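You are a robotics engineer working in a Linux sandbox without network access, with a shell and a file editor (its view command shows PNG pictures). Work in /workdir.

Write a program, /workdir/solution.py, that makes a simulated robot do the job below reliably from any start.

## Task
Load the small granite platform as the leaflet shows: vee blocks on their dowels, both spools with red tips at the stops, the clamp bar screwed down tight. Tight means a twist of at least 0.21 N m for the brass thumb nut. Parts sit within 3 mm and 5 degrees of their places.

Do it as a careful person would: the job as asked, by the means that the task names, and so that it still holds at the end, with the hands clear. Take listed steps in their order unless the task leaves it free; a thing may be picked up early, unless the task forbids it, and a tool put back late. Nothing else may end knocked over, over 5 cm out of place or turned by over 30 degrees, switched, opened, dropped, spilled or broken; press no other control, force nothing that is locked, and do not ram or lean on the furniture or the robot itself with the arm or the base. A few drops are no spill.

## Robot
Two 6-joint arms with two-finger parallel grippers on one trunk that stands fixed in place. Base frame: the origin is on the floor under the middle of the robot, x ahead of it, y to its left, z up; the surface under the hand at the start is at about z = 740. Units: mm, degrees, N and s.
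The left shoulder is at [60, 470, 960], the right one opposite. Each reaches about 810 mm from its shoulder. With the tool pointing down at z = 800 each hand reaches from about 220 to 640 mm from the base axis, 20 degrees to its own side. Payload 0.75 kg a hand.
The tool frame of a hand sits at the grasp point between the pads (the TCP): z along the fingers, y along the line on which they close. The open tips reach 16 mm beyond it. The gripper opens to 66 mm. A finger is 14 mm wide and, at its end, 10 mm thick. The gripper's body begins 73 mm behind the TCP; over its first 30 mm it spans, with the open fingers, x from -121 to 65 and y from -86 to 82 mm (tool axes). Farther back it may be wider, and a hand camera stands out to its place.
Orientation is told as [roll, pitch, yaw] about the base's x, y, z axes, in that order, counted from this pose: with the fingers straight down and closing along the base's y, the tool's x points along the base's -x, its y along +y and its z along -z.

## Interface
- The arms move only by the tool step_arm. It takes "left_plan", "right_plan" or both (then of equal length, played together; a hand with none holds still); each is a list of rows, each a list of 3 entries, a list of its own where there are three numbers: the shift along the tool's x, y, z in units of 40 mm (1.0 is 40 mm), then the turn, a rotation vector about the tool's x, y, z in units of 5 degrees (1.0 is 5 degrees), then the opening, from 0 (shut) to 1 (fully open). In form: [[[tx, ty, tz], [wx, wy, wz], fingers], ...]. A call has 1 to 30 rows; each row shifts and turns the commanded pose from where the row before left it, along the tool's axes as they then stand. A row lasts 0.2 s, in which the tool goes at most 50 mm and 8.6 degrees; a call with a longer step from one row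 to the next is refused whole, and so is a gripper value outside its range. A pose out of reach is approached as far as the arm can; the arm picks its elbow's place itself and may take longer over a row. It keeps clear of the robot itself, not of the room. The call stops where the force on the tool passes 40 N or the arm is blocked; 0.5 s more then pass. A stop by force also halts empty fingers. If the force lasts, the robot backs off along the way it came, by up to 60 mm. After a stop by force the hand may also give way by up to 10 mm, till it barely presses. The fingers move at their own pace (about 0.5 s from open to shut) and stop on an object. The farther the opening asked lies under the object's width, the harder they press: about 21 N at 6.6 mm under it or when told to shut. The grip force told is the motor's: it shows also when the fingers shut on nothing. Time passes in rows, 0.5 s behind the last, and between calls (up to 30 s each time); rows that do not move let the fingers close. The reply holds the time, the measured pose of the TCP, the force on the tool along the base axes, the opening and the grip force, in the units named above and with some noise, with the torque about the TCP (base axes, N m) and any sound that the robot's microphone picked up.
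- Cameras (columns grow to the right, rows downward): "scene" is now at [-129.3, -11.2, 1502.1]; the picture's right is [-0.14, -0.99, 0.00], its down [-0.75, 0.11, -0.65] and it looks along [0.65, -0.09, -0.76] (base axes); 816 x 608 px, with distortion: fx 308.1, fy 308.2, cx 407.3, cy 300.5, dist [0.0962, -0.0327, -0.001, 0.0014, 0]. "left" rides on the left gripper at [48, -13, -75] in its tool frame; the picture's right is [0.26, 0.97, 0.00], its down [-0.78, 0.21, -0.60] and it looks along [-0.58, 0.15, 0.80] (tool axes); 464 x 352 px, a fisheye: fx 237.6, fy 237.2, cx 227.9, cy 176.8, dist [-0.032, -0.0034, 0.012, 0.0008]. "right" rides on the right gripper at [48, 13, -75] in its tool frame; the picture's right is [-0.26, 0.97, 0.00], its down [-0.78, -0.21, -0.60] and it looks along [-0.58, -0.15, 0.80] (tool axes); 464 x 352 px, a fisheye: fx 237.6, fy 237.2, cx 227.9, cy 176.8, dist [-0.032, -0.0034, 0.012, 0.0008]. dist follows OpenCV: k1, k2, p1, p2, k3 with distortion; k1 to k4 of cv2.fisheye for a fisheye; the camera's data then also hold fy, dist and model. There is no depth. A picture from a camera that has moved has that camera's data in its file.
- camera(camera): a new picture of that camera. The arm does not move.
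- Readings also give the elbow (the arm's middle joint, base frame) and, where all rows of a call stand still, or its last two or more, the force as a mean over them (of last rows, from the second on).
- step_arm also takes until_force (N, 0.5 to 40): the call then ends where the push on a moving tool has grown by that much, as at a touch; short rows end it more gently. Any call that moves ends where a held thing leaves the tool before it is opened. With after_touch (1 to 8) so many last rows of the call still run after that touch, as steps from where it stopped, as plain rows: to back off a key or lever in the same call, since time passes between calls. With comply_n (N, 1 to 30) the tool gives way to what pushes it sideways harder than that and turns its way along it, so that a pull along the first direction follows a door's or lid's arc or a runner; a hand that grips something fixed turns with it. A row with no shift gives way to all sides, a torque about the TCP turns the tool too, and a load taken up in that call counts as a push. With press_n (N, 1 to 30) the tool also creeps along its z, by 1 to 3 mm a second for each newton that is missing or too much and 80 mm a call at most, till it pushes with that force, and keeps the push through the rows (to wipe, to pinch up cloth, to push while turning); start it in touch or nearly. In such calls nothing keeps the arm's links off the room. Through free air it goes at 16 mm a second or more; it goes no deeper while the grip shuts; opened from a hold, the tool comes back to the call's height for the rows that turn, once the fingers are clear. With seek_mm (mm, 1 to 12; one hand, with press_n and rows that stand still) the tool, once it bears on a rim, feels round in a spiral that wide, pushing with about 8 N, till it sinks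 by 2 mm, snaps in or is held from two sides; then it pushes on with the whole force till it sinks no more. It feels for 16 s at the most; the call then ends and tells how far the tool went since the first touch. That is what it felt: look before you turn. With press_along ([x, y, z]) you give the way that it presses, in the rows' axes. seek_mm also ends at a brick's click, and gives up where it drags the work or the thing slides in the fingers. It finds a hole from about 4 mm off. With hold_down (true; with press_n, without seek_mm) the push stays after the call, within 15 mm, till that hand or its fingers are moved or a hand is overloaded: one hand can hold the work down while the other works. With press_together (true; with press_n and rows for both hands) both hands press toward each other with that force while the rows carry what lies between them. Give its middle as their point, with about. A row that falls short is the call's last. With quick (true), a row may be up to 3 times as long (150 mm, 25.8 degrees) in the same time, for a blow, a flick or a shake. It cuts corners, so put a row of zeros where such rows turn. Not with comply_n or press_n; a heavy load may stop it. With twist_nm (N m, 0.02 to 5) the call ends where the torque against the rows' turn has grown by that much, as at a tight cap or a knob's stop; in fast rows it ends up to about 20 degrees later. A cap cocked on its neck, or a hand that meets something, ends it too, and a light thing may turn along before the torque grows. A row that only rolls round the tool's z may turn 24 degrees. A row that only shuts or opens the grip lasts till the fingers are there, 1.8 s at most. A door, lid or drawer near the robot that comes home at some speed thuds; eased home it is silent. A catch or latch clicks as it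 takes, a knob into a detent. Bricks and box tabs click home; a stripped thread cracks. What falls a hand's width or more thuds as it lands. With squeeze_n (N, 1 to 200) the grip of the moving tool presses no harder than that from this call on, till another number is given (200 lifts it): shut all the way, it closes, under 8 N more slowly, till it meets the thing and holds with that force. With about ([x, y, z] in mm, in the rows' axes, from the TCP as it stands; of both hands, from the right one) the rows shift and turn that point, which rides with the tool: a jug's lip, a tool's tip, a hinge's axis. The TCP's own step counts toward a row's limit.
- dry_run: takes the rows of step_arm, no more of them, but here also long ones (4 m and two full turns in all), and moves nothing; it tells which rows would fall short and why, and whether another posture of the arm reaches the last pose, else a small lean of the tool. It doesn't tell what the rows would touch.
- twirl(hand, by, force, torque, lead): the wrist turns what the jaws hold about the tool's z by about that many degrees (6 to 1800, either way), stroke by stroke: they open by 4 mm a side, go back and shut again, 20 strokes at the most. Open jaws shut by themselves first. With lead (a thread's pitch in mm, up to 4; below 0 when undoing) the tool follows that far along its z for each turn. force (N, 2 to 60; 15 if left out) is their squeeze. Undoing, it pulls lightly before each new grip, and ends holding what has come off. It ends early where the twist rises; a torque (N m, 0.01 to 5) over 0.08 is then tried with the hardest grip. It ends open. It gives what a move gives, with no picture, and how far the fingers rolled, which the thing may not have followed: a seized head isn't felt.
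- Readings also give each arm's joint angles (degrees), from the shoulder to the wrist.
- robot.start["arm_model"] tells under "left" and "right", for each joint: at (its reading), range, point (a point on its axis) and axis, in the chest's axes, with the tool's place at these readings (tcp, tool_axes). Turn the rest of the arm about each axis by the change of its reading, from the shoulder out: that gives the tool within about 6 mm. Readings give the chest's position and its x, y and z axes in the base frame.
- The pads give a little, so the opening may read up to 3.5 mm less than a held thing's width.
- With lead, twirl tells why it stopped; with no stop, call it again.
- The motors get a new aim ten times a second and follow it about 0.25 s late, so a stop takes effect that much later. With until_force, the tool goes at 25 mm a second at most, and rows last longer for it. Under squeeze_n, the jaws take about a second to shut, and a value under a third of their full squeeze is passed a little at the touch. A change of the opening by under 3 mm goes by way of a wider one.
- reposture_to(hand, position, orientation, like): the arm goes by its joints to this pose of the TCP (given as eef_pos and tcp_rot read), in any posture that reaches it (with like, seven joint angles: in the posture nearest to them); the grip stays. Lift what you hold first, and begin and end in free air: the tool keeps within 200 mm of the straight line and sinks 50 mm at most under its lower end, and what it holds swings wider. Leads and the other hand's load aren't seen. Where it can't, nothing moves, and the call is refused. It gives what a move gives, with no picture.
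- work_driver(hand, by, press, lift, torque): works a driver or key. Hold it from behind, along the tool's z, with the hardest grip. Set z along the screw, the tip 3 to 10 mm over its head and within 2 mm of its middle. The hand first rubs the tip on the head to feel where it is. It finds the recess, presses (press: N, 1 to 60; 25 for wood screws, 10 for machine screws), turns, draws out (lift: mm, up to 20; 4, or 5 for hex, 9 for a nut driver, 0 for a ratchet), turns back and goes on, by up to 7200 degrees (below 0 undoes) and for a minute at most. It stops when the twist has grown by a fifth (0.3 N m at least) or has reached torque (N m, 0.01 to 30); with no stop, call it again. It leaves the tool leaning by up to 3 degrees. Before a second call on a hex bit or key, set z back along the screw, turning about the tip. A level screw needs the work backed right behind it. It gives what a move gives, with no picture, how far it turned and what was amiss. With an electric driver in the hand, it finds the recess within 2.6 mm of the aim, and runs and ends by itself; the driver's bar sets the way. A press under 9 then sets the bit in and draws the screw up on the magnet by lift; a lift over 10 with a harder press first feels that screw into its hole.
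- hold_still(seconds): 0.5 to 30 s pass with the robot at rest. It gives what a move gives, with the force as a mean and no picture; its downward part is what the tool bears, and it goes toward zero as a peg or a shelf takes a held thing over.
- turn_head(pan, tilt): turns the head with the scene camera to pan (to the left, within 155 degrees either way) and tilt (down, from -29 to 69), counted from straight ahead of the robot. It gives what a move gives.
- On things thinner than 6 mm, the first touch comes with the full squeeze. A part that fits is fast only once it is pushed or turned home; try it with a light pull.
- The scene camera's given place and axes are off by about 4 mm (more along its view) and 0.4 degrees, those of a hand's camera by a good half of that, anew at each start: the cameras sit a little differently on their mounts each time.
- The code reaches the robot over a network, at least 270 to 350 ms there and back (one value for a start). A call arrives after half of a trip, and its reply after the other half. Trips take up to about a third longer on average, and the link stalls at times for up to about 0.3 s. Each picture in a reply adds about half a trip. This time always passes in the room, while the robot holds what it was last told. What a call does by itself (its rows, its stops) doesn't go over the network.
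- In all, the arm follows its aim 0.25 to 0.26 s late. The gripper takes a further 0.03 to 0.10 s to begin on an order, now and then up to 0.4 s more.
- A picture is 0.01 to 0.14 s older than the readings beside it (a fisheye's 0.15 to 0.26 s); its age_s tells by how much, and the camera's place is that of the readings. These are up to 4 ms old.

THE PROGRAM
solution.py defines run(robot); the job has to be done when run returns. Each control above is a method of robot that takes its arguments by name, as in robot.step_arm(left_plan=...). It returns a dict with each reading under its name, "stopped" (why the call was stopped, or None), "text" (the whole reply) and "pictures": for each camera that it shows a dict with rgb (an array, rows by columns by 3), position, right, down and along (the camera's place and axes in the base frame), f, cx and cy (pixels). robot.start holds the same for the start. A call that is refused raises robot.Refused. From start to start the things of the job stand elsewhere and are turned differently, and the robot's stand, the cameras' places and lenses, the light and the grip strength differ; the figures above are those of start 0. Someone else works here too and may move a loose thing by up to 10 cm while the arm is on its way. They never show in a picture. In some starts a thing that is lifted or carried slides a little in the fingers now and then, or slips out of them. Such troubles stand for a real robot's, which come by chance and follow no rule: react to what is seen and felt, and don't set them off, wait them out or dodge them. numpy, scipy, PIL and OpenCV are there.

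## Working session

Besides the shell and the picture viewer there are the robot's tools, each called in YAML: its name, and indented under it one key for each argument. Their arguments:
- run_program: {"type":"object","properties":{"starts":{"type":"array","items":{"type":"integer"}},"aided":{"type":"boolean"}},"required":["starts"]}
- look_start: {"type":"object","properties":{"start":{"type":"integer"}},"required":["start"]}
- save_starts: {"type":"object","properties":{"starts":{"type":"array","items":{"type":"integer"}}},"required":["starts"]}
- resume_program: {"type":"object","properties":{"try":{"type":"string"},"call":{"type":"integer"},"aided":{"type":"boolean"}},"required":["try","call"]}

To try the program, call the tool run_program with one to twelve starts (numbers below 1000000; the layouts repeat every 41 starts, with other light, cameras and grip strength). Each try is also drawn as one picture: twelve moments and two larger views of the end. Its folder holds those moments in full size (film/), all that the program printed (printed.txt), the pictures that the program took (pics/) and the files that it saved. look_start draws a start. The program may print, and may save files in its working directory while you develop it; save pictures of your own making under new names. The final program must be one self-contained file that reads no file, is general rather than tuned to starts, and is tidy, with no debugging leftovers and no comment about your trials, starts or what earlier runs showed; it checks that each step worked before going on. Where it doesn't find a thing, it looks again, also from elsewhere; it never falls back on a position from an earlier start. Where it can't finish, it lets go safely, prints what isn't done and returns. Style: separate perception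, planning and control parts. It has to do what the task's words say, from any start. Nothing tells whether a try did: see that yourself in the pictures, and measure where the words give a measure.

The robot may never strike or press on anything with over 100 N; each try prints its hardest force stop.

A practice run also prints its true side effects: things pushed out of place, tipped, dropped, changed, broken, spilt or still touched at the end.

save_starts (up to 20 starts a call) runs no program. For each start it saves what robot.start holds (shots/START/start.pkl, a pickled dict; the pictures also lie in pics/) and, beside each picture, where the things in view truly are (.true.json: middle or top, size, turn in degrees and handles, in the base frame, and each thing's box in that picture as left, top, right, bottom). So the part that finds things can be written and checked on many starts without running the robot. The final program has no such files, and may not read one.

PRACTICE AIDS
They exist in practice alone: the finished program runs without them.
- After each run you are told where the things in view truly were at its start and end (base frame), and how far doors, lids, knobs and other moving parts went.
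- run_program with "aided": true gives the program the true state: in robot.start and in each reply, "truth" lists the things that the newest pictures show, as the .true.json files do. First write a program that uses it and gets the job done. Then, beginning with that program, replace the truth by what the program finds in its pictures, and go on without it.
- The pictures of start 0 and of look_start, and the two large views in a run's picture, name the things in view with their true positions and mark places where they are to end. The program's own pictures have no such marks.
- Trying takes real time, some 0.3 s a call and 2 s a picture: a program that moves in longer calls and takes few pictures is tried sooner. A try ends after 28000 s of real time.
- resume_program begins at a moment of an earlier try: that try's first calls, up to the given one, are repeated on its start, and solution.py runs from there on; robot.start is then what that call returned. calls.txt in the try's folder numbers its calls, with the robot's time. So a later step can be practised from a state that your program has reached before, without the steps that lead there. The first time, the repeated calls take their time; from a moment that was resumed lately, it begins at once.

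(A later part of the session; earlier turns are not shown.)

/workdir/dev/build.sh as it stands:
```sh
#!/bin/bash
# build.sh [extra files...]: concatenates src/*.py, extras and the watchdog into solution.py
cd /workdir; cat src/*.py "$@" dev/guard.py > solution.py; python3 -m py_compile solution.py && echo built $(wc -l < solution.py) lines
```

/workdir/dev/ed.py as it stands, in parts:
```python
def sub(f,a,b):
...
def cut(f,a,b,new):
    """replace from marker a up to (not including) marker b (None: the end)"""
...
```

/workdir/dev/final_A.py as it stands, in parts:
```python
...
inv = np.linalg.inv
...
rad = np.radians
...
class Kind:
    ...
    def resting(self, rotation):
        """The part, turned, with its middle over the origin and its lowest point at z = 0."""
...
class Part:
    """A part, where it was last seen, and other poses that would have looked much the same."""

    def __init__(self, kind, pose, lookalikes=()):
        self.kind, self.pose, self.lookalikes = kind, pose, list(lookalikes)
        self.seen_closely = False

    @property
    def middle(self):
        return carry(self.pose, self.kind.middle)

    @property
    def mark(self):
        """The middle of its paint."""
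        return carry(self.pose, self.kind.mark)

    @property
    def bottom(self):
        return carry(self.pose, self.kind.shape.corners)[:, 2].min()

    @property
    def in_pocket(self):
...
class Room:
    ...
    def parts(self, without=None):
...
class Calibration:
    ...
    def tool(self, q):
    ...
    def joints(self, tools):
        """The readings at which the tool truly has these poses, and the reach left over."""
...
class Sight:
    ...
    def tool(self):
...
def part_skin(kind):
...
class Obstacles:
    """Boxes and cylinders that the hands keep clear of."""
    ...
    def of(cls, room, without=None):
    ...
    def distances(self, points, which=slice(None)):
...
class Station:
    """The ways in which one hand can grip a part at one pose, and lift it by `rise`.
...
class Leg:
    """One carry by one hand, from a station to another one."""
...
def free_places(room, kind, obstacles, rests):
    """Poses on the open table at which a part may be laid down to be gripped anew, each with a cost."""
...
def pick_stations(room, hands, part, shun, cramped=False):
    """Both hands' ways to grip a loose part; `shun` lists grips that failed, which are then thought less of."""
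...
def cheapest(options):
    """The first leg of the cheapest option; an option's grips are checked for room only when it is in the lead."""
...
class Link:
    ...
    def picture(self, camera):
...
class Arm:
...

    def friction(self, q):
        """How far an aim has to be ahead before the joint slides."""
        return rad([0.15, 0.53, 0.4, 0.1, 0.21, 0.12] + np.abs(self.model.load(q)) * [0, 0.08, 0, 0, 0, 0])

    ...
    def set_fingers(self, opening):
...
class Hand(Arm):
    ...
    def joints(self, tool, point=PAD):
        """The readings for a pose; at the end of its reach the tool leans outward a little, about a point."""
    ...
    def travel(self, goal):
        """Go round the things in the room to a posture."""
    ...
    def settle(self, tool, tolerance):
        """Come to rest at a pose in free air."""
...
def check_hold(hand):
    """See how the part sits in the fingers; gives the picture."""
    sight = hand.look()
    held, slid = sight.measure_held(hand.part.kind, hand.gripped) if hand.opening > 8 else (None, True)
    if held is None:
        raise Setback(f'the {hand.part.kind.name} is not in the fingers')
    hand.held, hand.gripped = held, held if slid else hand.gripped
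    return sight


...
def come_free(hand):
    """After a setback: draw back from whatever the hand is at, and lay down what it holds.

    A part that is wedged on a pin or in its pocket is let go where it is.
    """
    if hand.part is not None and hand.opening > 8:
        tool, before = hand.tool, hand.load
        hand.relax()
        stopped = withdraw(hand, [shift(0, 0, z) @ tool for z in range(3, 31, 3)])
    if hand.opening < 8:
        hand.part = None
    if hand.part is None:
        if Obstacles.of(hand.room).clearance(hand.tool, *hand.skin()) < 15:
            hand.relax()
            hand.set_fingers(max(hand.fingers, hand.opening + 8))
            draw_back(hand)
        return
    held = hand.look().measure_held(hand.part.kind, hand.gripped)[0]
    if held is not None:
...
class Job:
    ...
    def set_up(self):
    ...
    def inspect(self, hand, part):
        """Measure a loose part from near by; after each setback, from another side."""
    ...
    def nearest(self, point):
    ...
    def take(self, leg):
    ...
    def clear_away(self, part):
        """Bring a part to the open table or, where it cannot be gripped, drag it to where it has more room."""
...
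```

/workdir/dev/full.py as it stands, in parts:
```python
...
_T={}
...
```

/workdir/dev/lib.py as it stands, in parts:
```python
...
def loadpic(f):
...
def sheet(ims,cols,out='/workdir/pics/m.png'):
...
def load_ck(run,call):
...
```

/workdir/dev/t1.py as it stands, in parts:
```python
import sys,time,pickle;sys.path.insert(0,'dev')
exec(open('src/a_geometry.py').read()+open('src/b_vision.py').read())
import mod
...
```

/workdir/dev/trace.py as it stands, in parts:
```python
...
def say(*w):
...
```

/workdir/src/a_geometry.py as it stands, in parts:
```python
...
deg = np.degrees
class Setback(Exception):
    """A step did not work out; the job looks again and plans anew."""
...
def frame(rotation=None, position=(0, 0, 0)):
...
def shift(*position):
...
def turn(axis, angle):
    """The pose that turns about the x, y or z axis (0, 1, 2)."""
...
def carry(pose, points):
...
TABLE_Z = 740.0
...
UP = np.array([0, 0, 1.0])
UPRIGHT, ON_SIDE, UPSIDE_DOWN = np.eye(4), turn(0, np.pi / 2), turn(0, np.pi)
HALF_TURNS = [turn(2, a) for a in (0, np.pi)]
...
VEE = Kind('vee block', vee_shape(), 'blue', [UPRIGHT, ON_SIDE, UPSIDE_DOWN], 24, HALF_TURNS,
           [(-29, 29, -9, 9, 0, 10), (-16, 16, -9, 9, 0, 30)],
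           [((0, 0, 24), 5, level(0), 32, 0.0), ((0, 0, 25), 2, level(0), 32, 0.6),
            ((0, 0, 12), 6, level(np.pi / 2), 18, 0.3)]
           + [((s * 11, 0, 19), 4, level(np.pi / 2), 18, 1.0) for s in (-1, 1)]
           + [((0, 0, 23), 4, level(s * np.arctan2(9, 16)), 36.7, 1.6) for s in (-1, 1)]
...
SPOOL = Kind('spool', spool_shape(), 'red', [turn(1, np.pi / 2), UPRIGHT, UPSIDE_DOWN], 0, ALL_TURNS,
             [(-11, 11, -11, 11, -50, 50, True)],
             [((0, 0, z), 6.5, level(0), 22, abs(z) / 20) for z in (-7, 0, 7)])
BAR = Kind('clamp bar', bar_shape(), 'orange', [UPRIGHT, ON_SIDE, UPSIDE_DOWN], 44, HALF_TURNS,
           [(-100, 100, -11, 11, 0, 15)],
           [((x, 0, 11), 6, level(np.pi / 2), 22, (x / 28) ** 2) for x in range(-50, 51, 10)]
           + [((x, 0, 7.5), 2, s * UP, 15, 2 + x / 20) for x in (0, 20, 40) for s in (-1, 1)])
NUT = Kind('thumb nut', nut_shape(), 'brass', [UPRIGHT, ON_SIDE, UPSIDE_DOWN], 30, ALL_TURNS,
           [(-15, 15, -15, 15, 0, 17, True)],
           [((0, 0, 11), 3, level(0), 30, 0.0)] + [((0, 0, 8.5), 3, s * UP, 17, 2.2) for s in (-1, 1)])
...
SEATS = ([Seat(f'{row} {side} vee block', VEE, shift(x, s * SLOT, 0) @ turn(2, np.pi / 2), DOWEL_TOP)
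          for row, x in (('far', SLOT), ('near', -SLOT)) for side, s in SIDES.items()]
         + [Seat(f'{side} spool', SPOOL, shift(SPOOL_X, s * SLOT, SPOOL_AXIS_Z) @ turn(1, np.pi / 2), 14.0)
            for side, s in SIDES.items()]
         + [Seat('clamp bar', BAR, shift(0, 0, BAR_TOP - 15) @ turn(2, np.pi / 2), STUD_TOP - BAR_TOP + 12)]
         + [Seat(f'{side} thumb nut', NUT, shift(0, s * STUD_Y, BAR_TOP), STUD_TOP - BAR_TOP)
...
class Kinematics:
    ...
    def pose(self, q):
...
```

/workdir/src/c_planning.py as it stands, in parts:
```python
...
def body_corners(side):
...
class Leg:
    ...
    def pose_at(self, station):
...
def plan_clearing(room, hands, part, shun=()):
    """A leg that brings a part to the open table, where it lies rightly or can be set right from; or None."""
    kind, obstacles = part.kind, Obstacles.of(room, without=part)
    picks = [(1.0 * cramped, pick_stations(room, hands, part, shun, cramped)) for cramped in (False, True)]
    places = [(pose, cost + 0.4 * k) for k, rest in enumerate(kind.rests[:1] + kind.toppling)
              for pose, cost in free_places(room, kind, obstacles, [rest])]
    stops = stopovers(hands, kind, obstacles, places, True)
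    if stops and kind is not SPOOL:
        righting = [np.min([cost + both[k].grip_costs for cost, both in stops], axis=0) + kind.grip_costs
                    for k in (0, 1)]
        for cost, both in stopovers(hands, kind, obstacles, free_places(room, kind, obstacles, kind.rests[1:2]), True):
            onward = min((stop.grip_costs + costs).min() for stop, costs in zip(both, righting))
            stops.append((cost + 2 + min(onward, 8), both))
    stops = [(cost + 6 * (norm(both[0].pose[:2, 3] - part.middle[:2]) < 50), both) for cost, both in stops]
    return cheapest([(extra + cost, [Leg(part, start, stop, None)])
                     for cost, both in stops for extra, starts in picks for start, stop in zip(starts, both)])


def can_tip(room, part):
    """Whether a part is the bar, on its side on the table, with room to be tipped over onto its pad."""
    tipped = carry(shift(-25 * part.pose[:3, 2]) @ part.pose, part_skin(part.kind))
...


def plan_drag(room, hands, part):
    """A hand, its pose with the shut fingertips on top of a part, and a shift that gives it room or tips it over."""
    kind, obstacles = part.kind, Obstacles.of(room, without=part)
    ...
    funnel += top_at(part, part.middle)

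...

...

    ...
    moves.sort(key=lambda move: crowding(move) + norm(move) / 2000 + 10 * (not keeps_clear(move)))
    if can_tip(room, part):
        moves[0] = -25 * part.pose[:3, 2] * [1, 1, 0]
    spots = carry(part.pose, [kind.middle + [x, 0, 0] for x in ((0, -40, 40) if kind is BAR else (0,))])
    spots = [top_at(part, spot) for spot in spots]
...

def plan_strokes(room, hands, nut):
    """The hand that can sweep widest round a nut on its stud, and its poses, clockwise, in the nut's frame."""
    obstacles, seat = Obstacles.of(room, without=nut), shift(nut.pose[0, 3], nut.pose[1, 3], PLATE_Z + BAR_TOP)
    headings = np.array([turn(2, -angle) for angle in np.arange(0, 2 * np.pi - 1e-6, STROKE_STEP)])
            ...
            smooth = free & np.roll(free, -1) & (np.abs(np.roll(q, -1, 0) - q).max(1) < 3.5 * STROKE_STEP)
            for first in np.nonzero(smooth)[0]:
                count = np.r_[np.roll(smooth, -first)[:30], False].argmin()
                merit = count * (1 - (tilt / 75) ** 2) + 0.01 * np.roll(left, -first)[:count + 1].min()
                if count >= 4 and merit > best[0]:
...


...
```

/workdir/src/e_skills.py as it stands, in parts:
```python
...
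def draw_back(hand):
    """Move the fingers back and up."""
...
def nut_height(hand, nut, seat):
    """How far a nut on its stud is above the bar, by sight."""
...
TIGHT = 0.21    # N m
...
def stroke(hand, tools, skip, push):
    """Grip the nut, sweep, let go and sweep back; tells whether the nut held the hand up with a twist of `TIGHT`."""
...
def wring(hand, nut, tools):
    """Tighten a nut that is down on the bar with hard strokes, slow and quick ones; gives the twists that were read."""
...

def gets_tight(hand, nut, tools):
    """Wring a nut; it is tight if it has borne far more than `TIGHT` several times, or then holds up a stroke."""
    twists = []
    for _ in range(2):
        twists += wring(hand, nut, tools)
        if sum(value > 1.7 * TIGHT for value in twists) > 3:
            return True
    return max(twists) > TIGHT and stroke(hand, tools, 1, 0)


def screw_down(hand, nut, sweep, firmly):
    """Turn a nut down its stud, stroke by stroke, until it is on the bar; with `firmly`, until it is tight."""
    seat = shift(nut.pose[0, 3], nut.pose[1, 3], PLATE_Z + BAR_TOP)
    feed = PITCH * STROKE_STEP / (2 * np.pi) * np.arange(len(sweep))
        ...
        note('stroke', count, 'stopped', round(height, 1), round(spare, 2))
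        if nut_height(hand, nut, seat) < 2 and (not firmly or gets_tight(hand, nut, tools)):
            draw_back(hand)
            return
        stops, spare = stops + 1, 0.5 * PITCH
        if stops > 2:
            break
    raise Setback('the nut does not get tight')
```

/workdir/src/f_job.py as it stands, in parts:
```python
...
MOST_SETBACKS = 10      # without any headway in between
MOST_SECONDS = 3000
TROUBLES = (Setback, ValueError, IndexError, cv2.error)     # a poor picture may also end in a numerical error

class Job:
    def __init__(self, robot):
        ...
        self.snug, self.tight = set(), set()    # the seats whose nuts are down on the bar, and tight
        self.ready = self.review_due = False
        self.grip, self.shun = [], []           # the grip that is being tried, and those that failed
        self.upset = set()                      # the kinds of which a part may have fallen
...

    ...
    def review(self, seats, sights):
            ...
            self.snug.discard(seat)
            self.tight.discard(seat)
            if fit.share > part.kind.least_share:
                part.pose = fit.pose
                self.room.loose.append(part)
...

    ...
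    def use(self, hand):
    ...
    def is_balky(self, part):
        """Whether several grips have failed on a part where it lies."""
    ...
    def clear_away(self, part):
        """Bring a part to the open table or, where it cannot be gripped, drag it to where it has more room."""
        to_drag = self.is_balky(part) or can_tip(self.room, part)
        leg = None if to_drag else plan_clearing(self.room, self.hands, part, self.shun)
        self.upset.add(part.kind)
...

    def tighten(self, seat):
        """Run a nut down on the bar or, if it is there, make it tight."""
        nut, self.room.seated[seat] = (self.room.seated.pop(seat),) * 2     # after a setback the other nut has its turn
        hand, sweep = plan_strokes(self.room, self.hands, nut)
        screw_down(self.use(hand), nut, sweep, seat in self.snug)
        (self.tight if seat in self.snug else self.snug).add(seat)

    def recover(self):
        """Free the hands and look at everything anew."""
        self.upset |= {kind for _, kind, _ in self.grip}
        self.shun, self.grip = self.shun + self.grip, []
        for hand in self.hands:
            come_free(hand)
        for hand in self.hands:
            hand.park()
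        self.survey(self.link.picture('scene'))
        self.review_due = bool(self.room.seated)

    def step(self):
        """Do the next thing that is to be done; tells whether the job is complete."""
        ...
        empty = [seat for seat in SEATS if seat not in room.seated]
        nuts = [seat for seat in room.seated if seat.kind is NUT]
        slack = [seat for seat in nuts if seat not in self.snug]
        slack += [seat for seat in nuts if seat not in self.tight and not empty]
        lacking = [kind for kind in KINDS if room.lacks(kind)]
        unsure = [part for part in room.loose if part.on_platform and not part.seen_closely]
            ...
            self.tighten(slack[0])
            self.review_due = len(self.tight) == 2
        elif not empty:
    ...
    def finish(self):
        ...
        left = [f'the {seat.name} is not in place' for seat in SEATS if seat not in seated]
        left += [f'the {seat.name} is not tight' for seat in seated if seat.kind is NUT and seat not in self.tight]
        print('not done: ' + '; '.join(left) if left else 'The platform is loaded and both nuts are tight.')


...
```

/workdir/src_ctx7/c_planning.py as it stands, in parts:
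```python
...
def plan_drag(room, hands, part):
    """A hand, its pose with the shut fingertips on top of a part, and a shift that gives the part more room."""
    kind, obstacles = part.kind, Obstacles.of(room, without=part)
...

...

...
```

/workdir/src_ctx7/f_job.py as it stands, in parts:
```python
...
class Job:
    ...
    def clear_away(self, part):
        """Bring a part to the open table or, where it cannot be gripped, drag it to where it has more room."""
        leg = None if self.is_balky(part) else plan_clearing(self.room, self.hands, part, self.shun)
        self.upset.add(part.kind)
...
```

```bash
cd /workdir; cp -r src src_ctx10; python3 - <<'E'
import sys; sys.path.insert(0,'dev'); from ed import *
G,P,S,J=('src/a_geometry.py','src/c_planning.py','src/e_skills.py','src/f_job.py')
sub(G,"[UPRIGHT, ON_SIDE, UPSIDE_DOWN], 44, HALF_TURNS","[UPRIGHT, ON_SIDE, UPSIDE_DOWN], 40, HALF_TURNS")
sub(G,"+ [((x, 0, 7.5), 2, s * UP, 15, 2 + x / 20) for x in (0, 20, 40) for s in (-1, 1)])",
      "+ [((0, 0, 8.5), -2.5, s * UP, 13, 2.0) for s in (-1, 1)])")
cut(P,"def can_tip(room, part):","def plan_drag(room, hands, part):","")
sub(P,"and a shift that gives it room or tips it over.","and a shift that gives the part more room.")
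sub(P,"""    if can_tip(room, part):
        moves[0] = -25 * part.pose[:3, 2] * [1, 1, 0]
""","")
sub(P,"if stops and kind is not SPOOL:","if stops and kind in (VEE, NUT):")
sub(J,"""        to_drag = self.is_balky(part) or can_tip(self.room, part)
        leg = None if to_drag else plan_clearing""","""        leg = None if self.is_balky(part) else plan_clearing""")
sub(P,'''def plan_strokes(room, hands, nut):
    """The hand that can sweep widest round a nut on its stud, and its poses, clockwise, in the nut's frame."""
''','''def plan_strokes(room, hands, nut, shun=()):
    """The hand that can sweep widest round a nut on its stud, and its poses, clockwise, in the nut's frame.

    `shun` lists hands and poses that did not get the nut tight; another tilt is then preferred.
    """
''')
sub(P,"""            for first in np.nonzero(smooth)[0]:
""","""            worth = 1 - (tilt / 75) ** 2
            worth /= 1 + any(other is hand and tool[2, :3] @ sweep[0, 2, :3] > 0.975 for other, tool in shun)
            for first in np.nonzero(smooth)[0]:
""")
sub(P,"merit = count * (1 - (tilt / 75) ** 2) + 0.01","merit = count * worth + 0.01")
cut(S,"def gets_tight(hand, nut, tools):","def screw_down(",'''def gets_tight(hand, nut, tools):
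    """Wring a nut; it is tight if it has borne far more than `TIGHT` several times, or somewhat more most times."""
    twists = []
    for _ in range(2):
        twists += wring(hand, nut, tools)
        if sum(value > 1.7 * TIGHT for value in twists) > 3:
            return True
    return np.median(twists) > 1.25 * TIGHT or max(twists) > TIGHT and stroke(hand, tools, 1, 0)


''')
sub(S,'''    """Turn a nut down its stud, stroke by stroke, until it is on the bar; with `firmly`, until it is tight."""
''','''    """Turn a nut down its stud, stroke by stroke, until it is on the bar; tells whether it has got tight.

    Only with `firmly` is it wrung there.
    """
''')
sub(S,"""        if nut_height(hand, nut, seat) < 2 and (not firmly or gets_tight(hand, nut, tools)):
            draw_back(hand)
            return
""","""        if nut_height(hand, nut, seat) < 2:
            tight = firmly and gets_tight(hand, nut, tools)
            draw_back(hand)
            return tight
""")
sub(S,"raise Setback('the nut does not get tight')","raise Setback('the nut does not go down its stud')")
sub(J,"""MOST_SECONDS = 3000
""","""MOST_WRINGS = 2         # grips that are tried on a nut to get it tight
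MOST_SECONDS = 3200
""")
sub(J,"""        self.ready = self.review_due = False
""","""        self.wrung = {seat: [] for seat in SEATS}       # for each, the grips with which its nut was wrung
        self.ready = self.review_due = False
""")
sub(J,"""            self.tight.discard(seat)
""","""            self.tight.discard(seat)
            self.wrung[seat].clear()
""")
cut(J,"    def tighten(self, seat):","    def recover(self):",'''    def tighten(self, seat):
        """Run a nut down on the bar or, if it is there, make it tight; then the other nut has its turn."""
        nut = self.room.seated[seat] = self.room.seated.pop(seat)
        hand, sweep = plan_strokes(self.room, self.hands, nut, self.wrung[seat])
        if screw_down(self.use(hand), nut, sweep, seat in self.snug):
            self.tight.add(seat)
        if seat in self.snug:
            self.wrung[seat].append((hand, sweep[0]))
        self.snug.add(seat)

    def slack_seats(self):
        """The seats whose nuts are still to be turned: first all are run down, then all are wrung."""
        nuts = [seat for seat in self.room.seated if seat.kind is NUT]
        slack = [seat for seat in nuts if seat not in self.snug]
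        if len(self.room.seated) == len(SEATS):
            slack += [seat for seat in nuts if seat not in self.tight and len(self.wrung[seat]) < MOST_WRINGS]
        return slack

''')
sub(J,"""        nuts = [seat for seat in room.seated if seat.kind is NUT]
        slack = [seat for seat in nuts if seat not in self.snug]
        slack += [seat for seat in nuts if seat not in self.tight and not empty]
""","""        slack = self.slack_seats()
""")
sub(J,"self.review_due = len(self.tight) == 2","self.review_due = not empty and not self.slack_seats()")
sub(J,"""        left += [f'the {seat.name} is not tight' for seat in seated if seat.kind is NUT and seat not in self.tight]
""","""        left += [f'the {seat.name} ' + ('was not felt to be tight' if self.wrung[seat] else 'is not tight')
                 for seat in seated if seat.kind is NUT and seat not in self.tight]
""")
E
cat dev/ed.py dev/guard.py; diff -r src_ctx10 src | grep -c '^[<>]'
cat > dev/t40.py <<'E'
exec(open('/workdir/dev/lib.py').read())
for run,ck in (('029_start41',271),('029_start51',None),('029_start22',None)):
    if ck is None:
        cs=sorted(int(f.split('_')[-1][:-4]) for f in glob.glob(f'/workdir/runs/{run}/ck_*.pkl')); ck=cs[4]
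    job=load_ck(run,ck)
    part=[p for p in job.room.loose if p.kind is BAR][0]
    p0=part.pose.copy()
    for s in (1,-1):
        m=carry(p0,BAR.middle); yaw=np.arctan2(p0[1,0],p0[0,0])+(s<0)*np.pi
        part.pose=shift(m[0],m[1],TABLE_Z)@turn(2,yaw)@BAR.rests[1]
        t=time.time();leg=plan_clearing(job.room,job.hands,part)
        if leg is None: print(run,s,'none',round(time.time()-t,1)); continue
        a=leg.pose_at(leg.start)@BAR.grips[leg.grip]; e=leg.pose_at(leg.end); b=e@BAR.grips[leg.grip]
        print(run,s,leg.hand.side,leg.grip//72,round(leg.total,1),'pick tilt',round(deg(np.arccos(-a[2,2]))),'end tilt',round(deg(np.arccos(-b[2,2]))),'bar tilt',round(deg(np.arccos(e[2,2]))),e[:3,3],'rail',carry(b,body_corners(leg.hand.side))[:,2].min()-TABLE_Z,round(time.time()-t,1))
E
timeout 200 python3 dev/t40.py
```

```text
def sub(f,a,b):
    f='/workdir/src/'+f;s=open(f).read();assert a in s,(f,a);open(f,'w').write(s.replace(a,b))
def cut(f,a,b,new):
    """replace from marker a up to (not including) marker b (None: the end)"""
    f='/workdir/src/'+f;s=open(f).read();i=s.index(a);j=len(s) if b is None else s.index(b,i+1);open(f,'w').write(s[:i]+new+s[j:])
G,V,P,C,S,J='a_geometry.py','b_vision.py','c_planning.py','d_control.py','e_skills.py','f_job.py'


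import os as _os, sys as _sys, threading as _threading, time as _time, traceback as _traceback
_plain_run = run


def run(robot):
    def _bite():
        print('WATCHDOG', flush=True)
        for f in _sys._current_frames().values():
            print(''.join(_traceback.format_stack(f)[-6:]), flush=True)
        _os._exit(3)
    dog = _threading.Timer(globals().get('LIMIT', 900), _bite)
    dog.daemon = True
    dog.start()
    t0 = _time.time()
    try:
        _plain_run(robot)
    finally:
        dog.cancel()
        print('real', round(_time.time() - t0), 'cpu', round(_time.process_time()), flush=True)
0
029_start41 1 right 12 9.8 pick tilt 0 end tilt 0 bar tilt 90 [ 536.48 -359.32  750.8 ] rail 94.19999999999993 7.5
029_start41 -1 right 12 9.8 pick tilt 0 end tilt 0 bar tilt 90 [ 536.48 -359.32  750.8 ] rail 94.19999999999993 6.6
029_start51 1 left 12 10.1 pick tilt 25 end tilt 25 bar tilt 90 [587.73 485.97 750.8 ] rail 64.57896713303649 7.3
029_start51 -1 left 11 10.1 pick tilt 25 end tilt 25 bar tilt 90 [573.17 489.65 750.8 ] rail 64.5789671330366 7.9
029_start22 1 right 11 9.9 pick tilt 0 end tilt 0 bar tilt 90 [ 537.03 -240.85  750.8 ] rail 94.19999999999993 8.3
029_start22 -1 right 12 9.9 pick tilt 5 end tilt 5 bar tilt 90 [ 537.03 -240.85  750.8 ] rail 89.38540149507241 8.6
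Traceback (most recent call last):
  File "<stdin>", line 3, in <module>
  File "/workdir/dev/ed.py", line 2, in sub
    f='/workdir/src/'+f;s=open(f).read();assert a in s,(f,a);open(f,'w').write(s.replace(a,b))
                          ~~~~^^^
FileNotFoundError: [Errno 2] No such file or directory: '/workdir/src/src/a_geometry.py'
```

```bash
cd /workdir; python3 - <<'E'
import sys; sys.path.insert(0,'dev'); from ed import *
sub(G,"[UPRIGHT, ON_SIDE, UPSIDE_DOWN], 44, HALF_TURNS","[UPRIGHT, ON_SIDE, UPSIDE_DOWN], 40, HALF_TURNS")
sub(G,"+ [((x, 0, 7.5), 2, s * UP, 15, 2 + x / 20) for x in (0, 20, 40) for s in (-1, 1)])",
      "+ [((0, 0, 8.5), -2.5, s * UP, 13, 2.0) for s in (-1, 1)])")
cut(P,"def can_tip(room, part):","def plan_drag(room, hands, part):","")
sub(P,"and a shift that gives it room or tips it over.","and a shift that gives the part more room.")
sub(P,"""    if can_tip(room, part):
        moves[0] = -25 * part.pose[:3, 2] * [1, 1, 0]
""","")
sub(P,"if stops and kind is not SPOOL:","if stops and kind in (VEE, NUT):")
sub(J,"""        to_drag = self.is_balky(part) or can_tip(self.room, part)
        leg = None if to_drag else plan_clearing""","""        leg = None if self.is_balky(part) else plan_clearing""")
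sub(P,'''def plan_strokes(room, hands, nut):
    """The hand that can sweep widest round a nut on its stud, and its poses, clockwise, in the nut's frame."""
''','''def plan_strokes(room, hands, nut, shun=()):
    """The hand that can sweep widest round a nut on its stud, and its poses, clockwise, in the nut's frame.

    `shun` lists hands and poses that did not get the nut tight; another tilt is then preferred.
    """
''')
sub(P,"""            for first in np.nonzero(smooth)[0]:
""","""            worth = 1 - (tilt / 75) ** 2
            worth /= 1 + any(other is hand and tool[2, :3] @ sweep[0, 2, :3] > 0.975 for other, tool in shun)
            for first in np.nonzero(smooth)[0]:
""")
sub(P,"merit = count * (1 - (tilt / 75) ** 2) + 0.01","merit = count * worth + 0.01")
cut(S,"def gets_tight(hand, nut, tools):","def screw_down(",'''def gets_tight(hand, nut, tools):
    """Wring a nut; it is tight if it often bears well over `TIGHT`, or bears more than that and holds up a stroke."""
    twists = []
    for _ in range(2):
        twists += wring(hand, nut, tools)
        if sum(value > 1.7 * TIGHT for value in twists) > 3:
            return True
    return np.median(twists) > 1.25 * TIGHT or max(twists) > TIGHT and stroke(hand, tools, 1, 0)


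''')
sub(S,'''    """Turn a nut down its stud, stroke by stroke, until it is on the bar; with `firmly`, until it is tight."""
''','''    """Turn a nut down its stud to the bar and, with `firmly`, wring it there; tells whether it has got tight."""
''')
sub(S,"""        if nut_height(hand, nut, seat) < 2 and (not firmly or gets_tight(hand, nut, tools)):
            draw_back(hand)
            return
""","""        if nut_height(hand, nut, seat) < 2:
            tight = firmly and gets_tight(hand, nut, tools)
            draw_back(hand)
            return tight
""")
sub(S,"raise Setback('the nut does not get tight')","raise Setback('the nut does not go down its stud')")
sub(J,"""MOST_SECONDS = 3000
""","""MOST_WRINGS = 2         # grips that are tried on a nut to get it tight
MOST_SECONDS = 3200
""")
sub(J,"""        self.ready = self.review_due = False
""","""        self.wrung = {seat: [] for seat in SEATS}       # for each, the grips with which its nut was wrung
        self.ready = self.review_due = False
""")
sub(J,"""            self.tight.discard(seat)
""","""            self.tight.discard(seat)
            self.wrung[seat].clear()
""")
cut(J,"    def tighten(self, seat):","    def recover(self):",'''    def tighten(self, seat):
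        """Run a nut down on the bar or, if it is there, make it tight; then the other nut has its turn."""
        nut = self.room.seated[seat] = self.room.seated.pop(seat)
        hand, sweep = plan_strokes(self.room, self.hands, nut, self.wrung[seat])
        if screw_down(self.use(hand), nut, sweep, seat in self.snug):
            self.tight.add(seat)
        if seat in self.snug:
            self.wrung[seat].append((hand, sweep[0]))
        self.snug.add(seat)

    def slack_seats(self):
        """The seats whose nuts are still to be turned: first all are run down, then all are wrung."""
        nuts = [seat for seat in self.room.seated if seat.kind is NUT]
        slack = [seat for seat in nuts if seat not in self.snug]
        if len(self.room.seated) == len(SEATS):
            slack += [seat for seat in nuts if seat not in self.tight and len(self.wrung[seat]) < MOST_WRINGS]
        return slack

''')
sub(J,"""        nuts = [seat for seat in room.seated if seat.kind is NUT]
        slack = [seat for seat in nuts if seat not in self.snug]
        slack += [seat for seat in nuts if seat not in self.tight and not empty]
""","""        slack = self.slack_seats()
""")
sub(J,"self.review_due = len(self.tight) == 2","self.review_due = not empty and not self.slack_seats()")
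sub(J,"""        left += [f'the {seat.name} is not tight' for seat in seated if seat.kind is NUT and seat not in self.tight]
""","""        left += [f'the {seat.name} ' + ('was not felt to be tight' if self.wrung[seat] else 'is not tight')
                 for seat in seated if seat.kind is NUT and seat not in self.tight]
""")
E
diff -r src_ctx10 src | grep -c '^[<>]'
timeout 200 python3 dev/t40.py; grep -n "def measure_held" -A48 src/b_vision.py; grep -n "def measure_loose" -A28 src/b_vision.py
```

```text
79
029_start41 1 right 11 6.5 pick tilt 0 end tilt 50 bar tilt 40 [ 536.71 -356.65  745.79] rail 4.84603786596449 4.9
029_start41 -1 right 11 6.5 pick tilt 0 end tilt 50 bar tilt 40 [ 536.71 -356.65  745.79] rail 4.84603786596449 4.2
029_start51 1 right 11 6.8 pick tilt 0 end tilt 50 bar tilt 40 [ 436.81 -188.78  745.79] rail 4.84603786596449 5.1
029_start51 -1 right 11 6.8 pick tilt 0 end tilt 50 bar tilt 40 [ 436.81 -188.78  745.79] rail 4.84603786596449 5.4
029_start22 1 right 11 6.6 pick tilt 0 end tilt 50 bar tilt 40 [ 514.18 -262.22  745.79] rail 4.84603786596449 4.5
029_start22 -1 right 12 6.6 pick tilt 0 end tilt 50 bar tilt 40 [ 514.18 -262.22  745.79] rail 4.84603786596449 4.6
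590:    def measure_held(self, kind, gripped):
591-        """The pose in the tool's frame of the part between the fingers, and whether it has left the pose `gripped`."""
592-        mount = self.calibration.mount
593-        others = self.covers + self.room.bodies(self.camera)
594-
595-        def fit_from(pose, spread):
596-            fits = (Fit(self.picture, kind.shape, mount @ pose, others, mount @ shift(PAD), spread, reaches, 2.5)
597-                    for reaches in ((4, 3, 2), (12, 8, 5, 3, 2)))
598-            return max(fits, key=lambda fit: fit.share)
599-
600-        slips = [(shift(x, 0, z) @ turned_about(gripped, turn(1, rad(angle)), PAD), 0.05)
601-                 for angle in (0, -12, 12, -25, 25, -45, 45) for x, z in ((0, 0), (0, 5), (5, 0), (-5, 0))]
602-        slips += [(gripped @ shift(sign * distance * kind.lengthwise), 0.1)
603-                  for distance in np.arange(8, kind.radius - 4, 7)[:6] for sign in (-1, 1) if kind in (SPOOL, BAR)]
604-        best = steady = fit_from(gripped, [2, 1, 2, 0.6, 2, 2])
605-        for pose, handicap in slips:
606-            if best.share < (0.62 if kind is SPOOL else 0.8):
607-                fit = fit_from(pose, [3, 1.5, 3, 3, 8, 6])
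608-                best = fit if fit.share > best.share + handicap and fit.count >= 25 else best
609-        if best.share < kind.least_share or best.count < 25:
610-            return None, True
611-        self.covers = self.covers + [(kind.shape, best.pose)]
612-        return inv(mount) @ best.pose, best is not steady
571:    def measure_loose(self, part, poses):
572-        """The best fit of a loose part from several poses; where it lies level on the table, it stays so."""
573-        awkward = [Part(part.kind, pose).awkward for pose in poses]
574-        fits = [self.measure(part, [4, 4, 7, 10, 10, 6] if free else [3, 3, 1, 0.5, 0.5, 4], [pose])
575-                for pose, free in zip(poses, awkward)]
576-        handicaps = [0.06 * (k > 0) + 0.08 * free for k, free in enumerate(awkward)]
577-        return fits[np.argmax([fit.share - handicap for fit, handicap in zip(fits, handicaps)])]
578-
579-    def check_seat(self, seat):
580-        """The fit of the part in a seat, and whether it sits right; None where too little of it shows to tell."""
581-        part = self.room.seated[seat]
582-        fit = self.measure(part, [2, 2, 3, 2, 2, 2])
583-        off = offset(fit.pose, part.pose)
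584-        across = inv(part.pose)[:2, :3] @ off[3:] if seat.kind.round else off[3:]
585-        right = (fit.share > seat.kind.least_share and norm(off[:2]) < 2.3 and norm(across) < rad(4)
586-                 and -3.5 < off[2] < 2.5 + 2 * (seat.kind is NUT))
587-        note('  seat', seat.name, round(fit.share, 2), fit.count, fit.expected, off[:3], deg(off[3:]), right)
588-        return fit, right if fit.expected >= 30 else None
589-
590-    def measure_held(self, kind, gripped):
591-        """The pose in the tool's frame of the part between the fingers, and whether it has left the pose `gripped`."""
592-        mount = self.calibration.mount
593-        others = self.covers + self.room.bodies(self.camera)
594-
595-        def fit_from(pose, spread):
596-            fits = (Fit(self.picture, kind.shape, mount @ pose, others, mount @ shift(PAD), spread, reaches, 2.5)
597-                    for reaches in ((4, 3, 2), (12, 8, 5, 3, 2)))
598-            return max(fits, key=lambda fit: fit.share)
599-
```

```bash
cd /workdir; python3 - <<'E'
import sys; sys.path.insert(0,'dev'); from ed import *
sub(S,"if hand.opening > 8 else (None, True)","if not hand.is_shut else (None, True)")
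sub(S,"if hand.part is not None and hand.opening > 8:","if hand.part is not None and not hand.is_shut:")
sub(S,"    if hand.opening < 8:\n","    if hand.is_shut:\n")
sub(C,"""    def friction(self, q):
""","""    @property
    def is_shut(self):
        \"\"\"Whether the fingers are too close together to be holding any of the parts.\"\"\"
        return self.opening < 5

    def friction(self, q):
""")
E
grep -n "opening [<>]" src/*.py
cat > dev/x10.py <<'E'

LIMIT=560
def _true_bar(job):
    job.link.picture('scene')
    for x in _T.get('last',[]):
        if 'bar' in str(x.get('name','')): say('TRUE bar',{k:v for k,v in x.items() if k not in('box',)})
def run(robot):
    job=Job(robot);job.set_up();room=job.room
    part=[p for p in room.loose if p.kind is BAR][0]
    try:
        job.inspect(job.nearest(part.middle),part)
        obstacles=Obstacles.of(room,without=part)
        places=[(shift(0,0,42)@pose,cost) for pose,cost in free_places(room,BAR,obstacles,[BAR.resting(turn(0,rad(69)))]) if obstacles.distances(carry(pose,part_skin(BAR)),slice(1,None)).min()>40]
        stops=[(cost,[Station(hand,BAR,pose,10,6.5,obstacles,BAR.usual,stopover=True) for hand in job.hands]) for pose,cost in places]
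        starts=pick_stations(room,job.hands,part,[])
        leg=cheapest([(cost,[Leg(part,a,b,None)]) for cost,both in stops for a,b in zip(starts,both)])
        job.take(leg);hand=leg.hand
        hand.travel(hand.joints(shift(0,0,8)@leg.pose_at(leg.end)@inv(hand.held)))
        hand.settle(leg.pose_at(leg.end)@inv(hand.held),4)
        part=hand.part;part.pose=hand.tool@hand.held;hand.part=None;room.loose.append(part)
        hand.set_fingers(66);draw_back(hand);job.upset.add(BAR);job.grip=[]
        job.recover();say('after drop',[(p.middle,p.pose[2,2]) for p in room.loose if p.kind is BAR])
        for _ in range(3):
            try:
                part=[p for p in room.loose if p.kind is BAR][0]
                job.inspect(job.nearest(part.middle),part);say('seen',part.middle,part.pose[2,2])
                if part.pose[2,2]>0.98 or job.link.readings['clock']>330: break
                job.clear_away(part);say('cleared')
            except Setback as e:
                say('setback',e);job.recover()
    except Setback as e:
        say('setback',e)
    raise SystemError('end of experiment')
E
dev/build.sh dev/trace.py dev/full.py dev/x10.py; python3 - <<'E'
exec(open('/workdir/dev/lib.py').read())
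for run in ('029_start41','029_start51'):
    cs=sorted(int(f.split('_')[-1][:-4]) for f in glob.glob(f'/workdir/runs/{run}/ck_*.pkl'))
    job=load_ck(run,cs[0]);room=job.room
    part=[p for p in room.loose if p.kind is BAR][0]
    obstacles=Obstacles.of(room,without=part)
    places=[(shift(0,0,42)@pose,cost) for pose,cost in free_places(room,BAR,obstacles,[BAR.resting(turn(0,rad(69)))]) if obstacles.distances(carry(pose,part_skin(BAR)),slice(1,None)).min()>40]
    stops=[(cost,[Station(hand,BAR,pose,10,6.5,obstacles,BAR.usual,stopover=True) for hand in job.hands]) for pose,cost in places]
    starts=pick_stations(room,job.hands,part,[])
    leg=cheapest([(cost,[Leg(part,a,b,None)]) for cost,both in stops for a,b in zip(starts,both)])
    print(len(places),leg and (leg.total,leg.pose_at(leg.end)))
E
```

```text
src/d_control.py:61:        return self.opening < 5
src/e_skills.py:39:    return width - 5.5 < hand.opening < width + 3
built 2684 lines
96 (np.float64(3.6022460191538714), array([[   1.  ,    0.02,   -0.04,  489.43],
       [  -0.04,    0.36,   -0.93, -344.83],
       [  -0.  ,    0.93,    0.36,  791.01],
       [   0.  ,    0.  ,    0.  ,    1.  ]]))
161 (np.float64(3.7169689789995113), array([[   0.96,    0.1 ,   -0.27,  462.5 ],
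       [  -0.28,    0.34,   -0.9 , -201.24],
       [  -0.  ,    0.93,    0.36,  791.01],
       [   0.  ,    0.  ,    0.  ,    1.  ]]))
```

run_program:
  starts: [0,6,2,7]
  aided: true

```text
start 0: the program crashed; ended at 91 s after 38 calls; force stops 0; side effects: none; picture: runs/031_start0/film.png
truly, at the start (base frame, mm): blue vee block middle [349.0, 316.0, 755.0], turned 57.0 degrees; blue vee block middle [305.0, 144.0, 755.0], turned 158.0 degrees; blue vee block middle [477.0, 176.0, 755.0], turned -23.0 degrees; blue vee block middle [378.0, 89.0, 755.0], turned 134.0 degrees; red-tipped spool middle [347.0, -19.0, 803.0], turned -115.0 degrees; red-tipped spool middle [318.0, -83.0, 803.0], turned -115.0 degrees; orange clamp bar middle [418.0, -339.0, 747.0], turned 81.0 degrees; brass thumb nut middle [282.0, -447.0, 748.0], turned 137.0 degrees; brass thumb nut middle [534.0, -240.0, 748.0], turned 51.0 degrees; twin spool pallet middle [332.0, -51.0, 757.0], turned -115.0 degrees
truly, at the end (base frame, mm): blue vee block middle [349.0, 316.0, 755.0], turned 57.0 degrees; blue vee block middle [305.0, 144.0, 755.0], turned 158.0 degrees; blue vee block middle [477.0, 176.0, 755.0], turned -23.0 degrees; blue vee block middle [378.0, 89.0, 755.0], turned 134.0 degrees; red-tipped spool middle [347.0, -19.0, 803.0], turned -115.0 degrees; red-tipped spool middle [318.0, -83.0, 803.0], turned -115.0 degrees; orange clamp bar middle [412.0, -320.0, 747.0], turned -16.0 degrees; brass thumb nut middle [282.0, -447.0, 748.0], turned 137.0 degrees; brass thumb nut middle [534.0, -240.0, 748.0], turned 51.0 degrees; twin spool pallet middle [332.0, -51.0, 757.0], turned -115.0 degrees; new element middle [375.0, 730.0,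 771.0], turned -90.0 degrees
[36 86.5] after drop [(array([ 412.4, -315.5,  747.5]), np.float64(1.0))]
[38 90.6] seen [ 412.6 -316.4  747.8] 0.999965735197723
real 105 cpu 19
Traceback (most recent call last):
  File "solution.py", line 2681, in run
    _plain_run(robot)
    ~~~~~~~~~~^^^^^^^
  File "solution.py", line 2663, in run
    raise SystemError('end of experiment')
SystemError: end of experiment

start 6: the program crashed; ended at 131 s after 63 calls; force stops 0; side effects: none; picture: runs/031_start6/film.png
truly, at the start (base frame, mm): blue vee block middle [442.0, 337.0, 755.0], turned -88.0 degrees; blue vee block middle [262.0, 362.0, 755.0], turned 73.0 degrees; blue vee block middle [329.0, 347.0, 755.0], turned 176.0 degrees; blue vee block middle [316.0, 282.0, 755.0], turned 121.0 degrees; red-tipped spool middle [324.0, 159.0, 803.0], turned -84.0 degrees; red-tipped spool middle [331.0, 89.0, 803.0], turned -84.0 degrees; orange clamp bar middle [383.0, -182.0, 747.0], turned -68.0 degrees; brass thumb nut middle [497.0, -158.0, 748.0], turned -143.0 degrees; brass thumb nut middle [474.0, -359.0, 748.0], turned -145.0 degrees; twin spool pallet middle [328.0, 124.0, 757.0], turned -84.0 degrees
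truly, at the end (base frame, mm): blue vee block middle [442.0, 337.0, 755.0], turned -88.0 degrees; blue vee block middle [262.0, 362.0, 755.0], turned 73.0 degrees; blue vee block middle [329.0, 347.0, 755.0], turned 176.0 degrees; blue vee block middle [316.0, 282.0, 755.0], turned 121.0 degrees; red-tipped spool middle [324.0, 159.0, 803.0], turned -84.0 degrees; red-tipped spool middle [331.0, 89.0, 803.0], turned -84.0 degrees; orange clamp bar middle [431.0, -287.0, 747.0], turned 19.0 degrees; brass thumb nut middle [497.0, -158.0, 748.0], turned -143.0 degrees; brass thumb nut middle [474.0, -359.0, 748.0], turned -145.0 degrees; twin spool pallet middle [328.0, 124.0, 757.0], turned -84.0 degrees; new element middle [375.0, 780.0, 771.0], turned -90.0 degrees
[38 84.1] after drop [(array([ 536.9, -257.7,  747.5]), np.float64(1.0))]
[40 89.1] seen [ 538.6 -255.9  752.3] 0.5417036249123807
[61 126.7] cleared
[63 130.8] seen [ 437.  -283.8  747.8] 0.9999268614179668
real 146 cpu 29
Traceback (most recent call last):
  File "solution.py", line 2681, in run
    _plain_run(robot)
    ~~~~~~~~~~^^^^^^^
  File "solution.py", line 2663, in run
    raise SystemError('end of experiment')
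SystemError: end of experiment

start 2: the program crashed; ended at 86 s after 37 calls; force stops 0; side effects: none; picture: runs/031_start2/film.png
truly, at the start (base frame, mm): blue vee block middle [411.0, 341.0, 755.0], turned 15.0 degrees; blue vee block middle [486.0, 194.0, 755.0], turned -108.0 degrees; blue vee block middle [538.0, 338.0, 755.0], turned -148.0 degrees; blue vee block middle [395.0, 236.0, 755.0], turned -117.0 degrees; red-tipped spool middle [392.0, 81.0, 803.0], turned -114.0 degrees; red-tipped spool middle [363.0, 17.0, 803.0], turned -114.0 degrees; orange clamp bar middle [465.0, -376.0, 747.0], turned -153.0 degrees; brass thumb nut middle [351.0, -177.0, 748.0], turned 34.0 degrees; brass thumb nut middle [393.0, -256.0, 748.0], turned 118.0 degrees; twin spool pallet middle [378.0, 49.0, 757.0], turned -114.0 degrees
truly, at the end (base frame, mm): blue vee block middle [411.0, 341.0, 755.0], turned 15.0 degrees; blue vee block middle [486.0, 194.0, 755.0], turned -108.0 degrees; blue vee block middle [538.0, 338.0, 755.0], turned -148.0 degrees; blue vee block middle [395.0, 236.0, 755.0], turned -117.0 degrees; red-tipped spool middle [392.0, 81.0, 803.0], turned -114.0 degrees; red-tipped spool middle [363.0, 17.0, 803.0], turned -114.0 degrees; orange clamp bar middle [554.0, -255.0, 747.0], turned 165.0 degrees; brass thumb nut middle [351.0, -177.0, 748.0], turned 34.0 degrees; brass thumb nut middle [393.0, -256.0, 748.0], turned 118.0 degrees; twin spool pallet middle [378.0, 49.0, 757.0], turned -114.0 degrees; leaflet middle [841.0, -53.0, 873.0], turned -89.0 degrees; new element middle [425.0, 780.0, 771.0], turned -90.0 degrees
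[35 79.9] after drop [(array([ 546.8, -249.4,  747.5]), np.float64(1.0))]
[37 85.0] seen [ 549.3 -249.6  748.5] 0.9999414272240191
real 103 cpu 19
Traceback (most recent call last):
  File "solution.py", line 2681, in run
    _plain_run(robot)
    ~~~~~~~~~~^^^^^^^
  File "solution.py", line 2663, in run
    raise SystemError('end of experiment')
SystemError: end of experiment

start 7: the program crashed; ended at 51 s after 21 calls; force stops 0; side effects: none; picture: runs/031_start7/film.png
truly, at the start (base frame, mm): blue vee block middle [429.0, 411.0, 755.0], turned -32.0 degrees; blue vee block middle [357.0, 315.0, 755.0], turned 158.0 degrees; blue vee block middle [587.0, 483.0, 755.0], turned 111.0 degrees; blue vee block middle [466.0, 316.0, 755.0], turned 25.0 degrees; red-tipped spool middle [333.0, 110.0, 803.0], turned -84.0 degrees; red-tipped spool middle [341.0, 40.0, 803.0], turned -84.0 degrees; orange clamp bar middle [422.0, 47.0, 747.0], turned 96.0 degrees; brass thumb nut middle [586.0, -127.0, 748.0], turned -28.0 degrees; brass thumb nut middle [427.0, -219.0, 748.0], turned 26.0 degrees; twin spool pallet middle [337.0, 75.0, 757.0], turned -84.0 degrees
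truly, at the end (base frame, mm): blue vee block middle [429.0, 411.0, 755.0], turned -32.0 degrees; blue vee block middle [357.0, 315.0, 755.0], turned 158.0 degrees; blue vee block middle [466.0, 316.0, 755.0], turned 25.0 degrees; red-tipped spool middle [333.0, 110.0, 803.0], turned -84.0 degrees; red-tipped spool middle [341.0, 40.0, 803.0], turned -84.0 degrees; orange clamp bar middle [422.0, 47.0, 747.0], turned 96.0 degrees; brass thumb nut middle [586.0, -127.0, 748.0], turned -28.0 degrees; brass thumb nut middle [427.0, -219.0, 748.0], turned 26.0 degrees; twin spool pallet middle [337.0, 75.0, 757.0], turned -84.0 degrees; leaflet middle [745.0, 183.0, 873.0], turned -86.0 degrees
real 58 cpu 8
Traceback (most recent call last):
  File "solution.py", line 2681, in run
    _plain_run(robot)
    ~~~~~~~~~~^^^^^^^
  File "solution.py", line 2647, in run
    job.take(leg);hand=leg.hand
    ~~~~~~~~^^^^^
  File "solution.py", line 2379, in take
    hand, kind = self.use(leg.hand), leg.part.kind
                          ^^^^^^^^
AttributeError: 'NoneType' object has no attribute 'hand'
```

```bash
cd /workdir; python3 - <<'E'
exec(open('/workdir/dev/lib.py').read())
ims=[]
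for run in ('031_start0','031_start6'):
    pic=loadpic(f'/workdir/runs/{run}/pics/000_scene.png') if os.path.exists(f'/workdir/runs/{run}/pics/000_scene.png') else loadpic('/workdir/start0/pics/000_scene.png')
    im=cv2.resize(np.ascontiguousarray(pic.rgb),None,fx=1.3,fy=1.3)
    for y in range(-400,-801,-100):
        pts=np.array([[x,y,740.] for x in range(250,800,25)])
        px=pic.project(carry(inv(pic.pose),pts)); px=px[0] if isinstance(px,tuple) else px
        for p in px: cv2.circle(im,tuple(np.round(p*1.3).astype(int).tolist()),1,(255,0,255),-1)
    ims.append(im[200:650,500:1060])
sheet(ims,2)
E
```

```text
Traceback (most recent call last):
  File "<stdin>", line 8, in <module>
AttributeError: 'Picture' object has no attribute 'project'
```

View /workdir/pics/m.png

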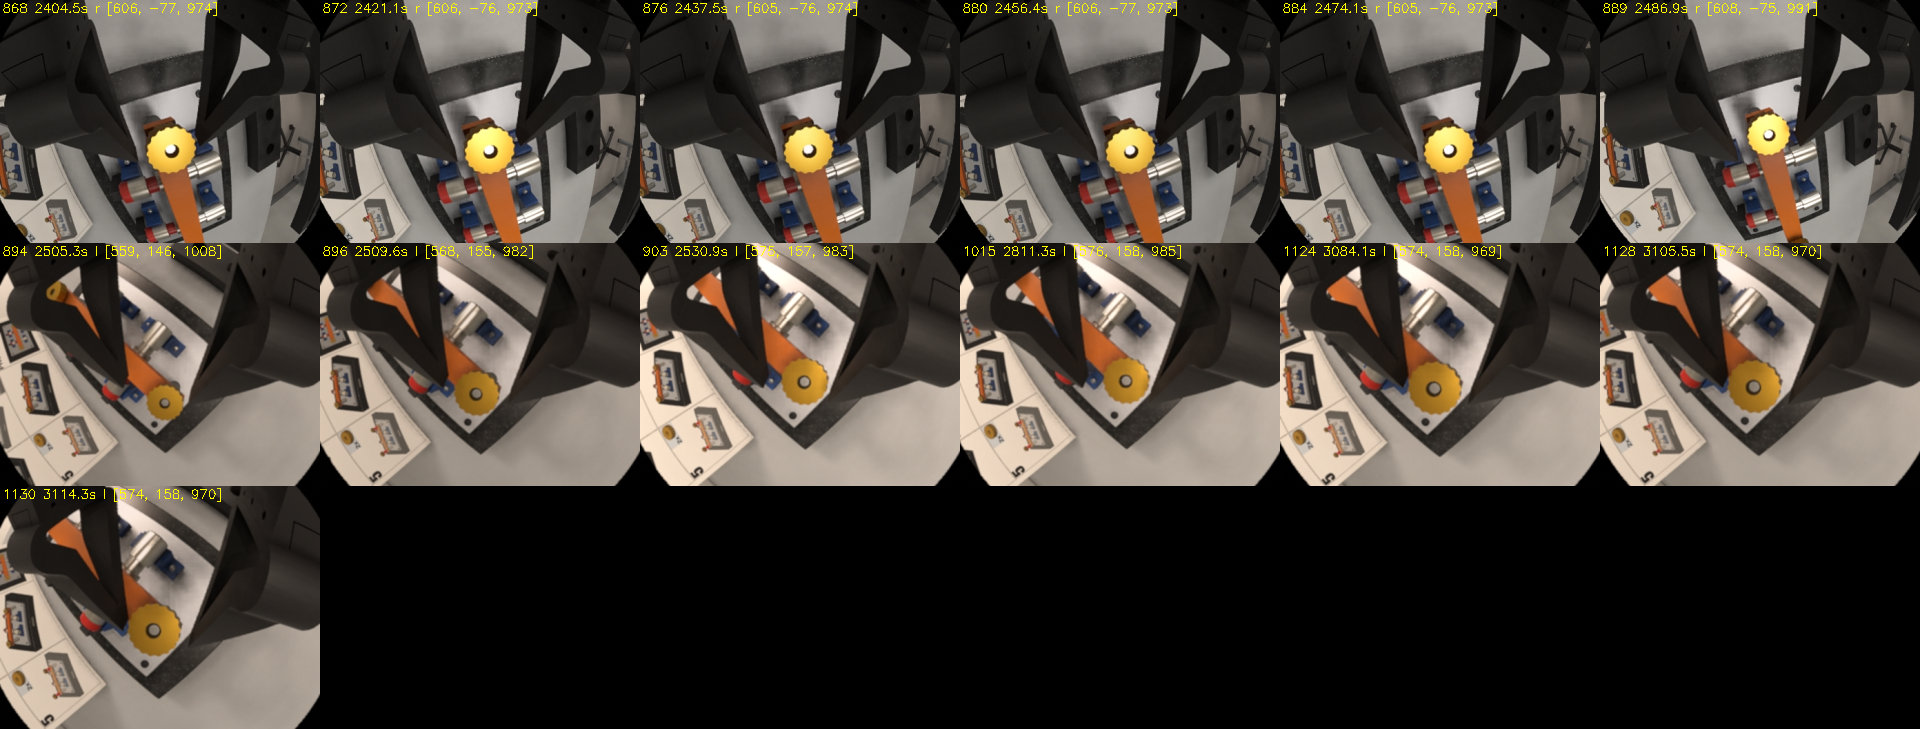

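```bash
cd /workdir; grep -n "class Picture" -A45 src/b_vision.py | grep "def "; python3 - <<'E'
exec(open('/workdir/dev/lib.py').read())
ims=[]
for run in ('031_start0','031_start6'):
    pic=loadpic(f'/workdir/runs/{run}/pics/000_scene.png') if os.path.exists(f'/workdir/runs/{run}/pics/000_scene.png') else loadpic('/workdir/start0/pics/000_scene.png')
    im=cv2.resize(np.ascontiguousarray(pic.rgb),None,fx=2,fy=2)
    f=[getattr(pic,n) for n in ('pixels','pixel','to_pixels','pixels_of') if hasattr(pic,n)][0]
    for y in range(-400,-801,-100):
        pts=np.array([[x,y,740.] for x in range(200,800,25)])
        px=f(carry(inv(pic.pose),pts)); px=px[0] if isinstance(px,tuple) else px
        for p in px: cv2.circle(im,tuple(np.round(p*2).astype(int).tolist()),2,(255,0,255),-1)
    ims.append(im[300:1000,800:1630])
sheet(ims,2)
E
```

```text
10-    def __init__(self, data):
21-    def _channels(self):
31-    def mask(self, paint):
42-    def pixels(self, points):
```

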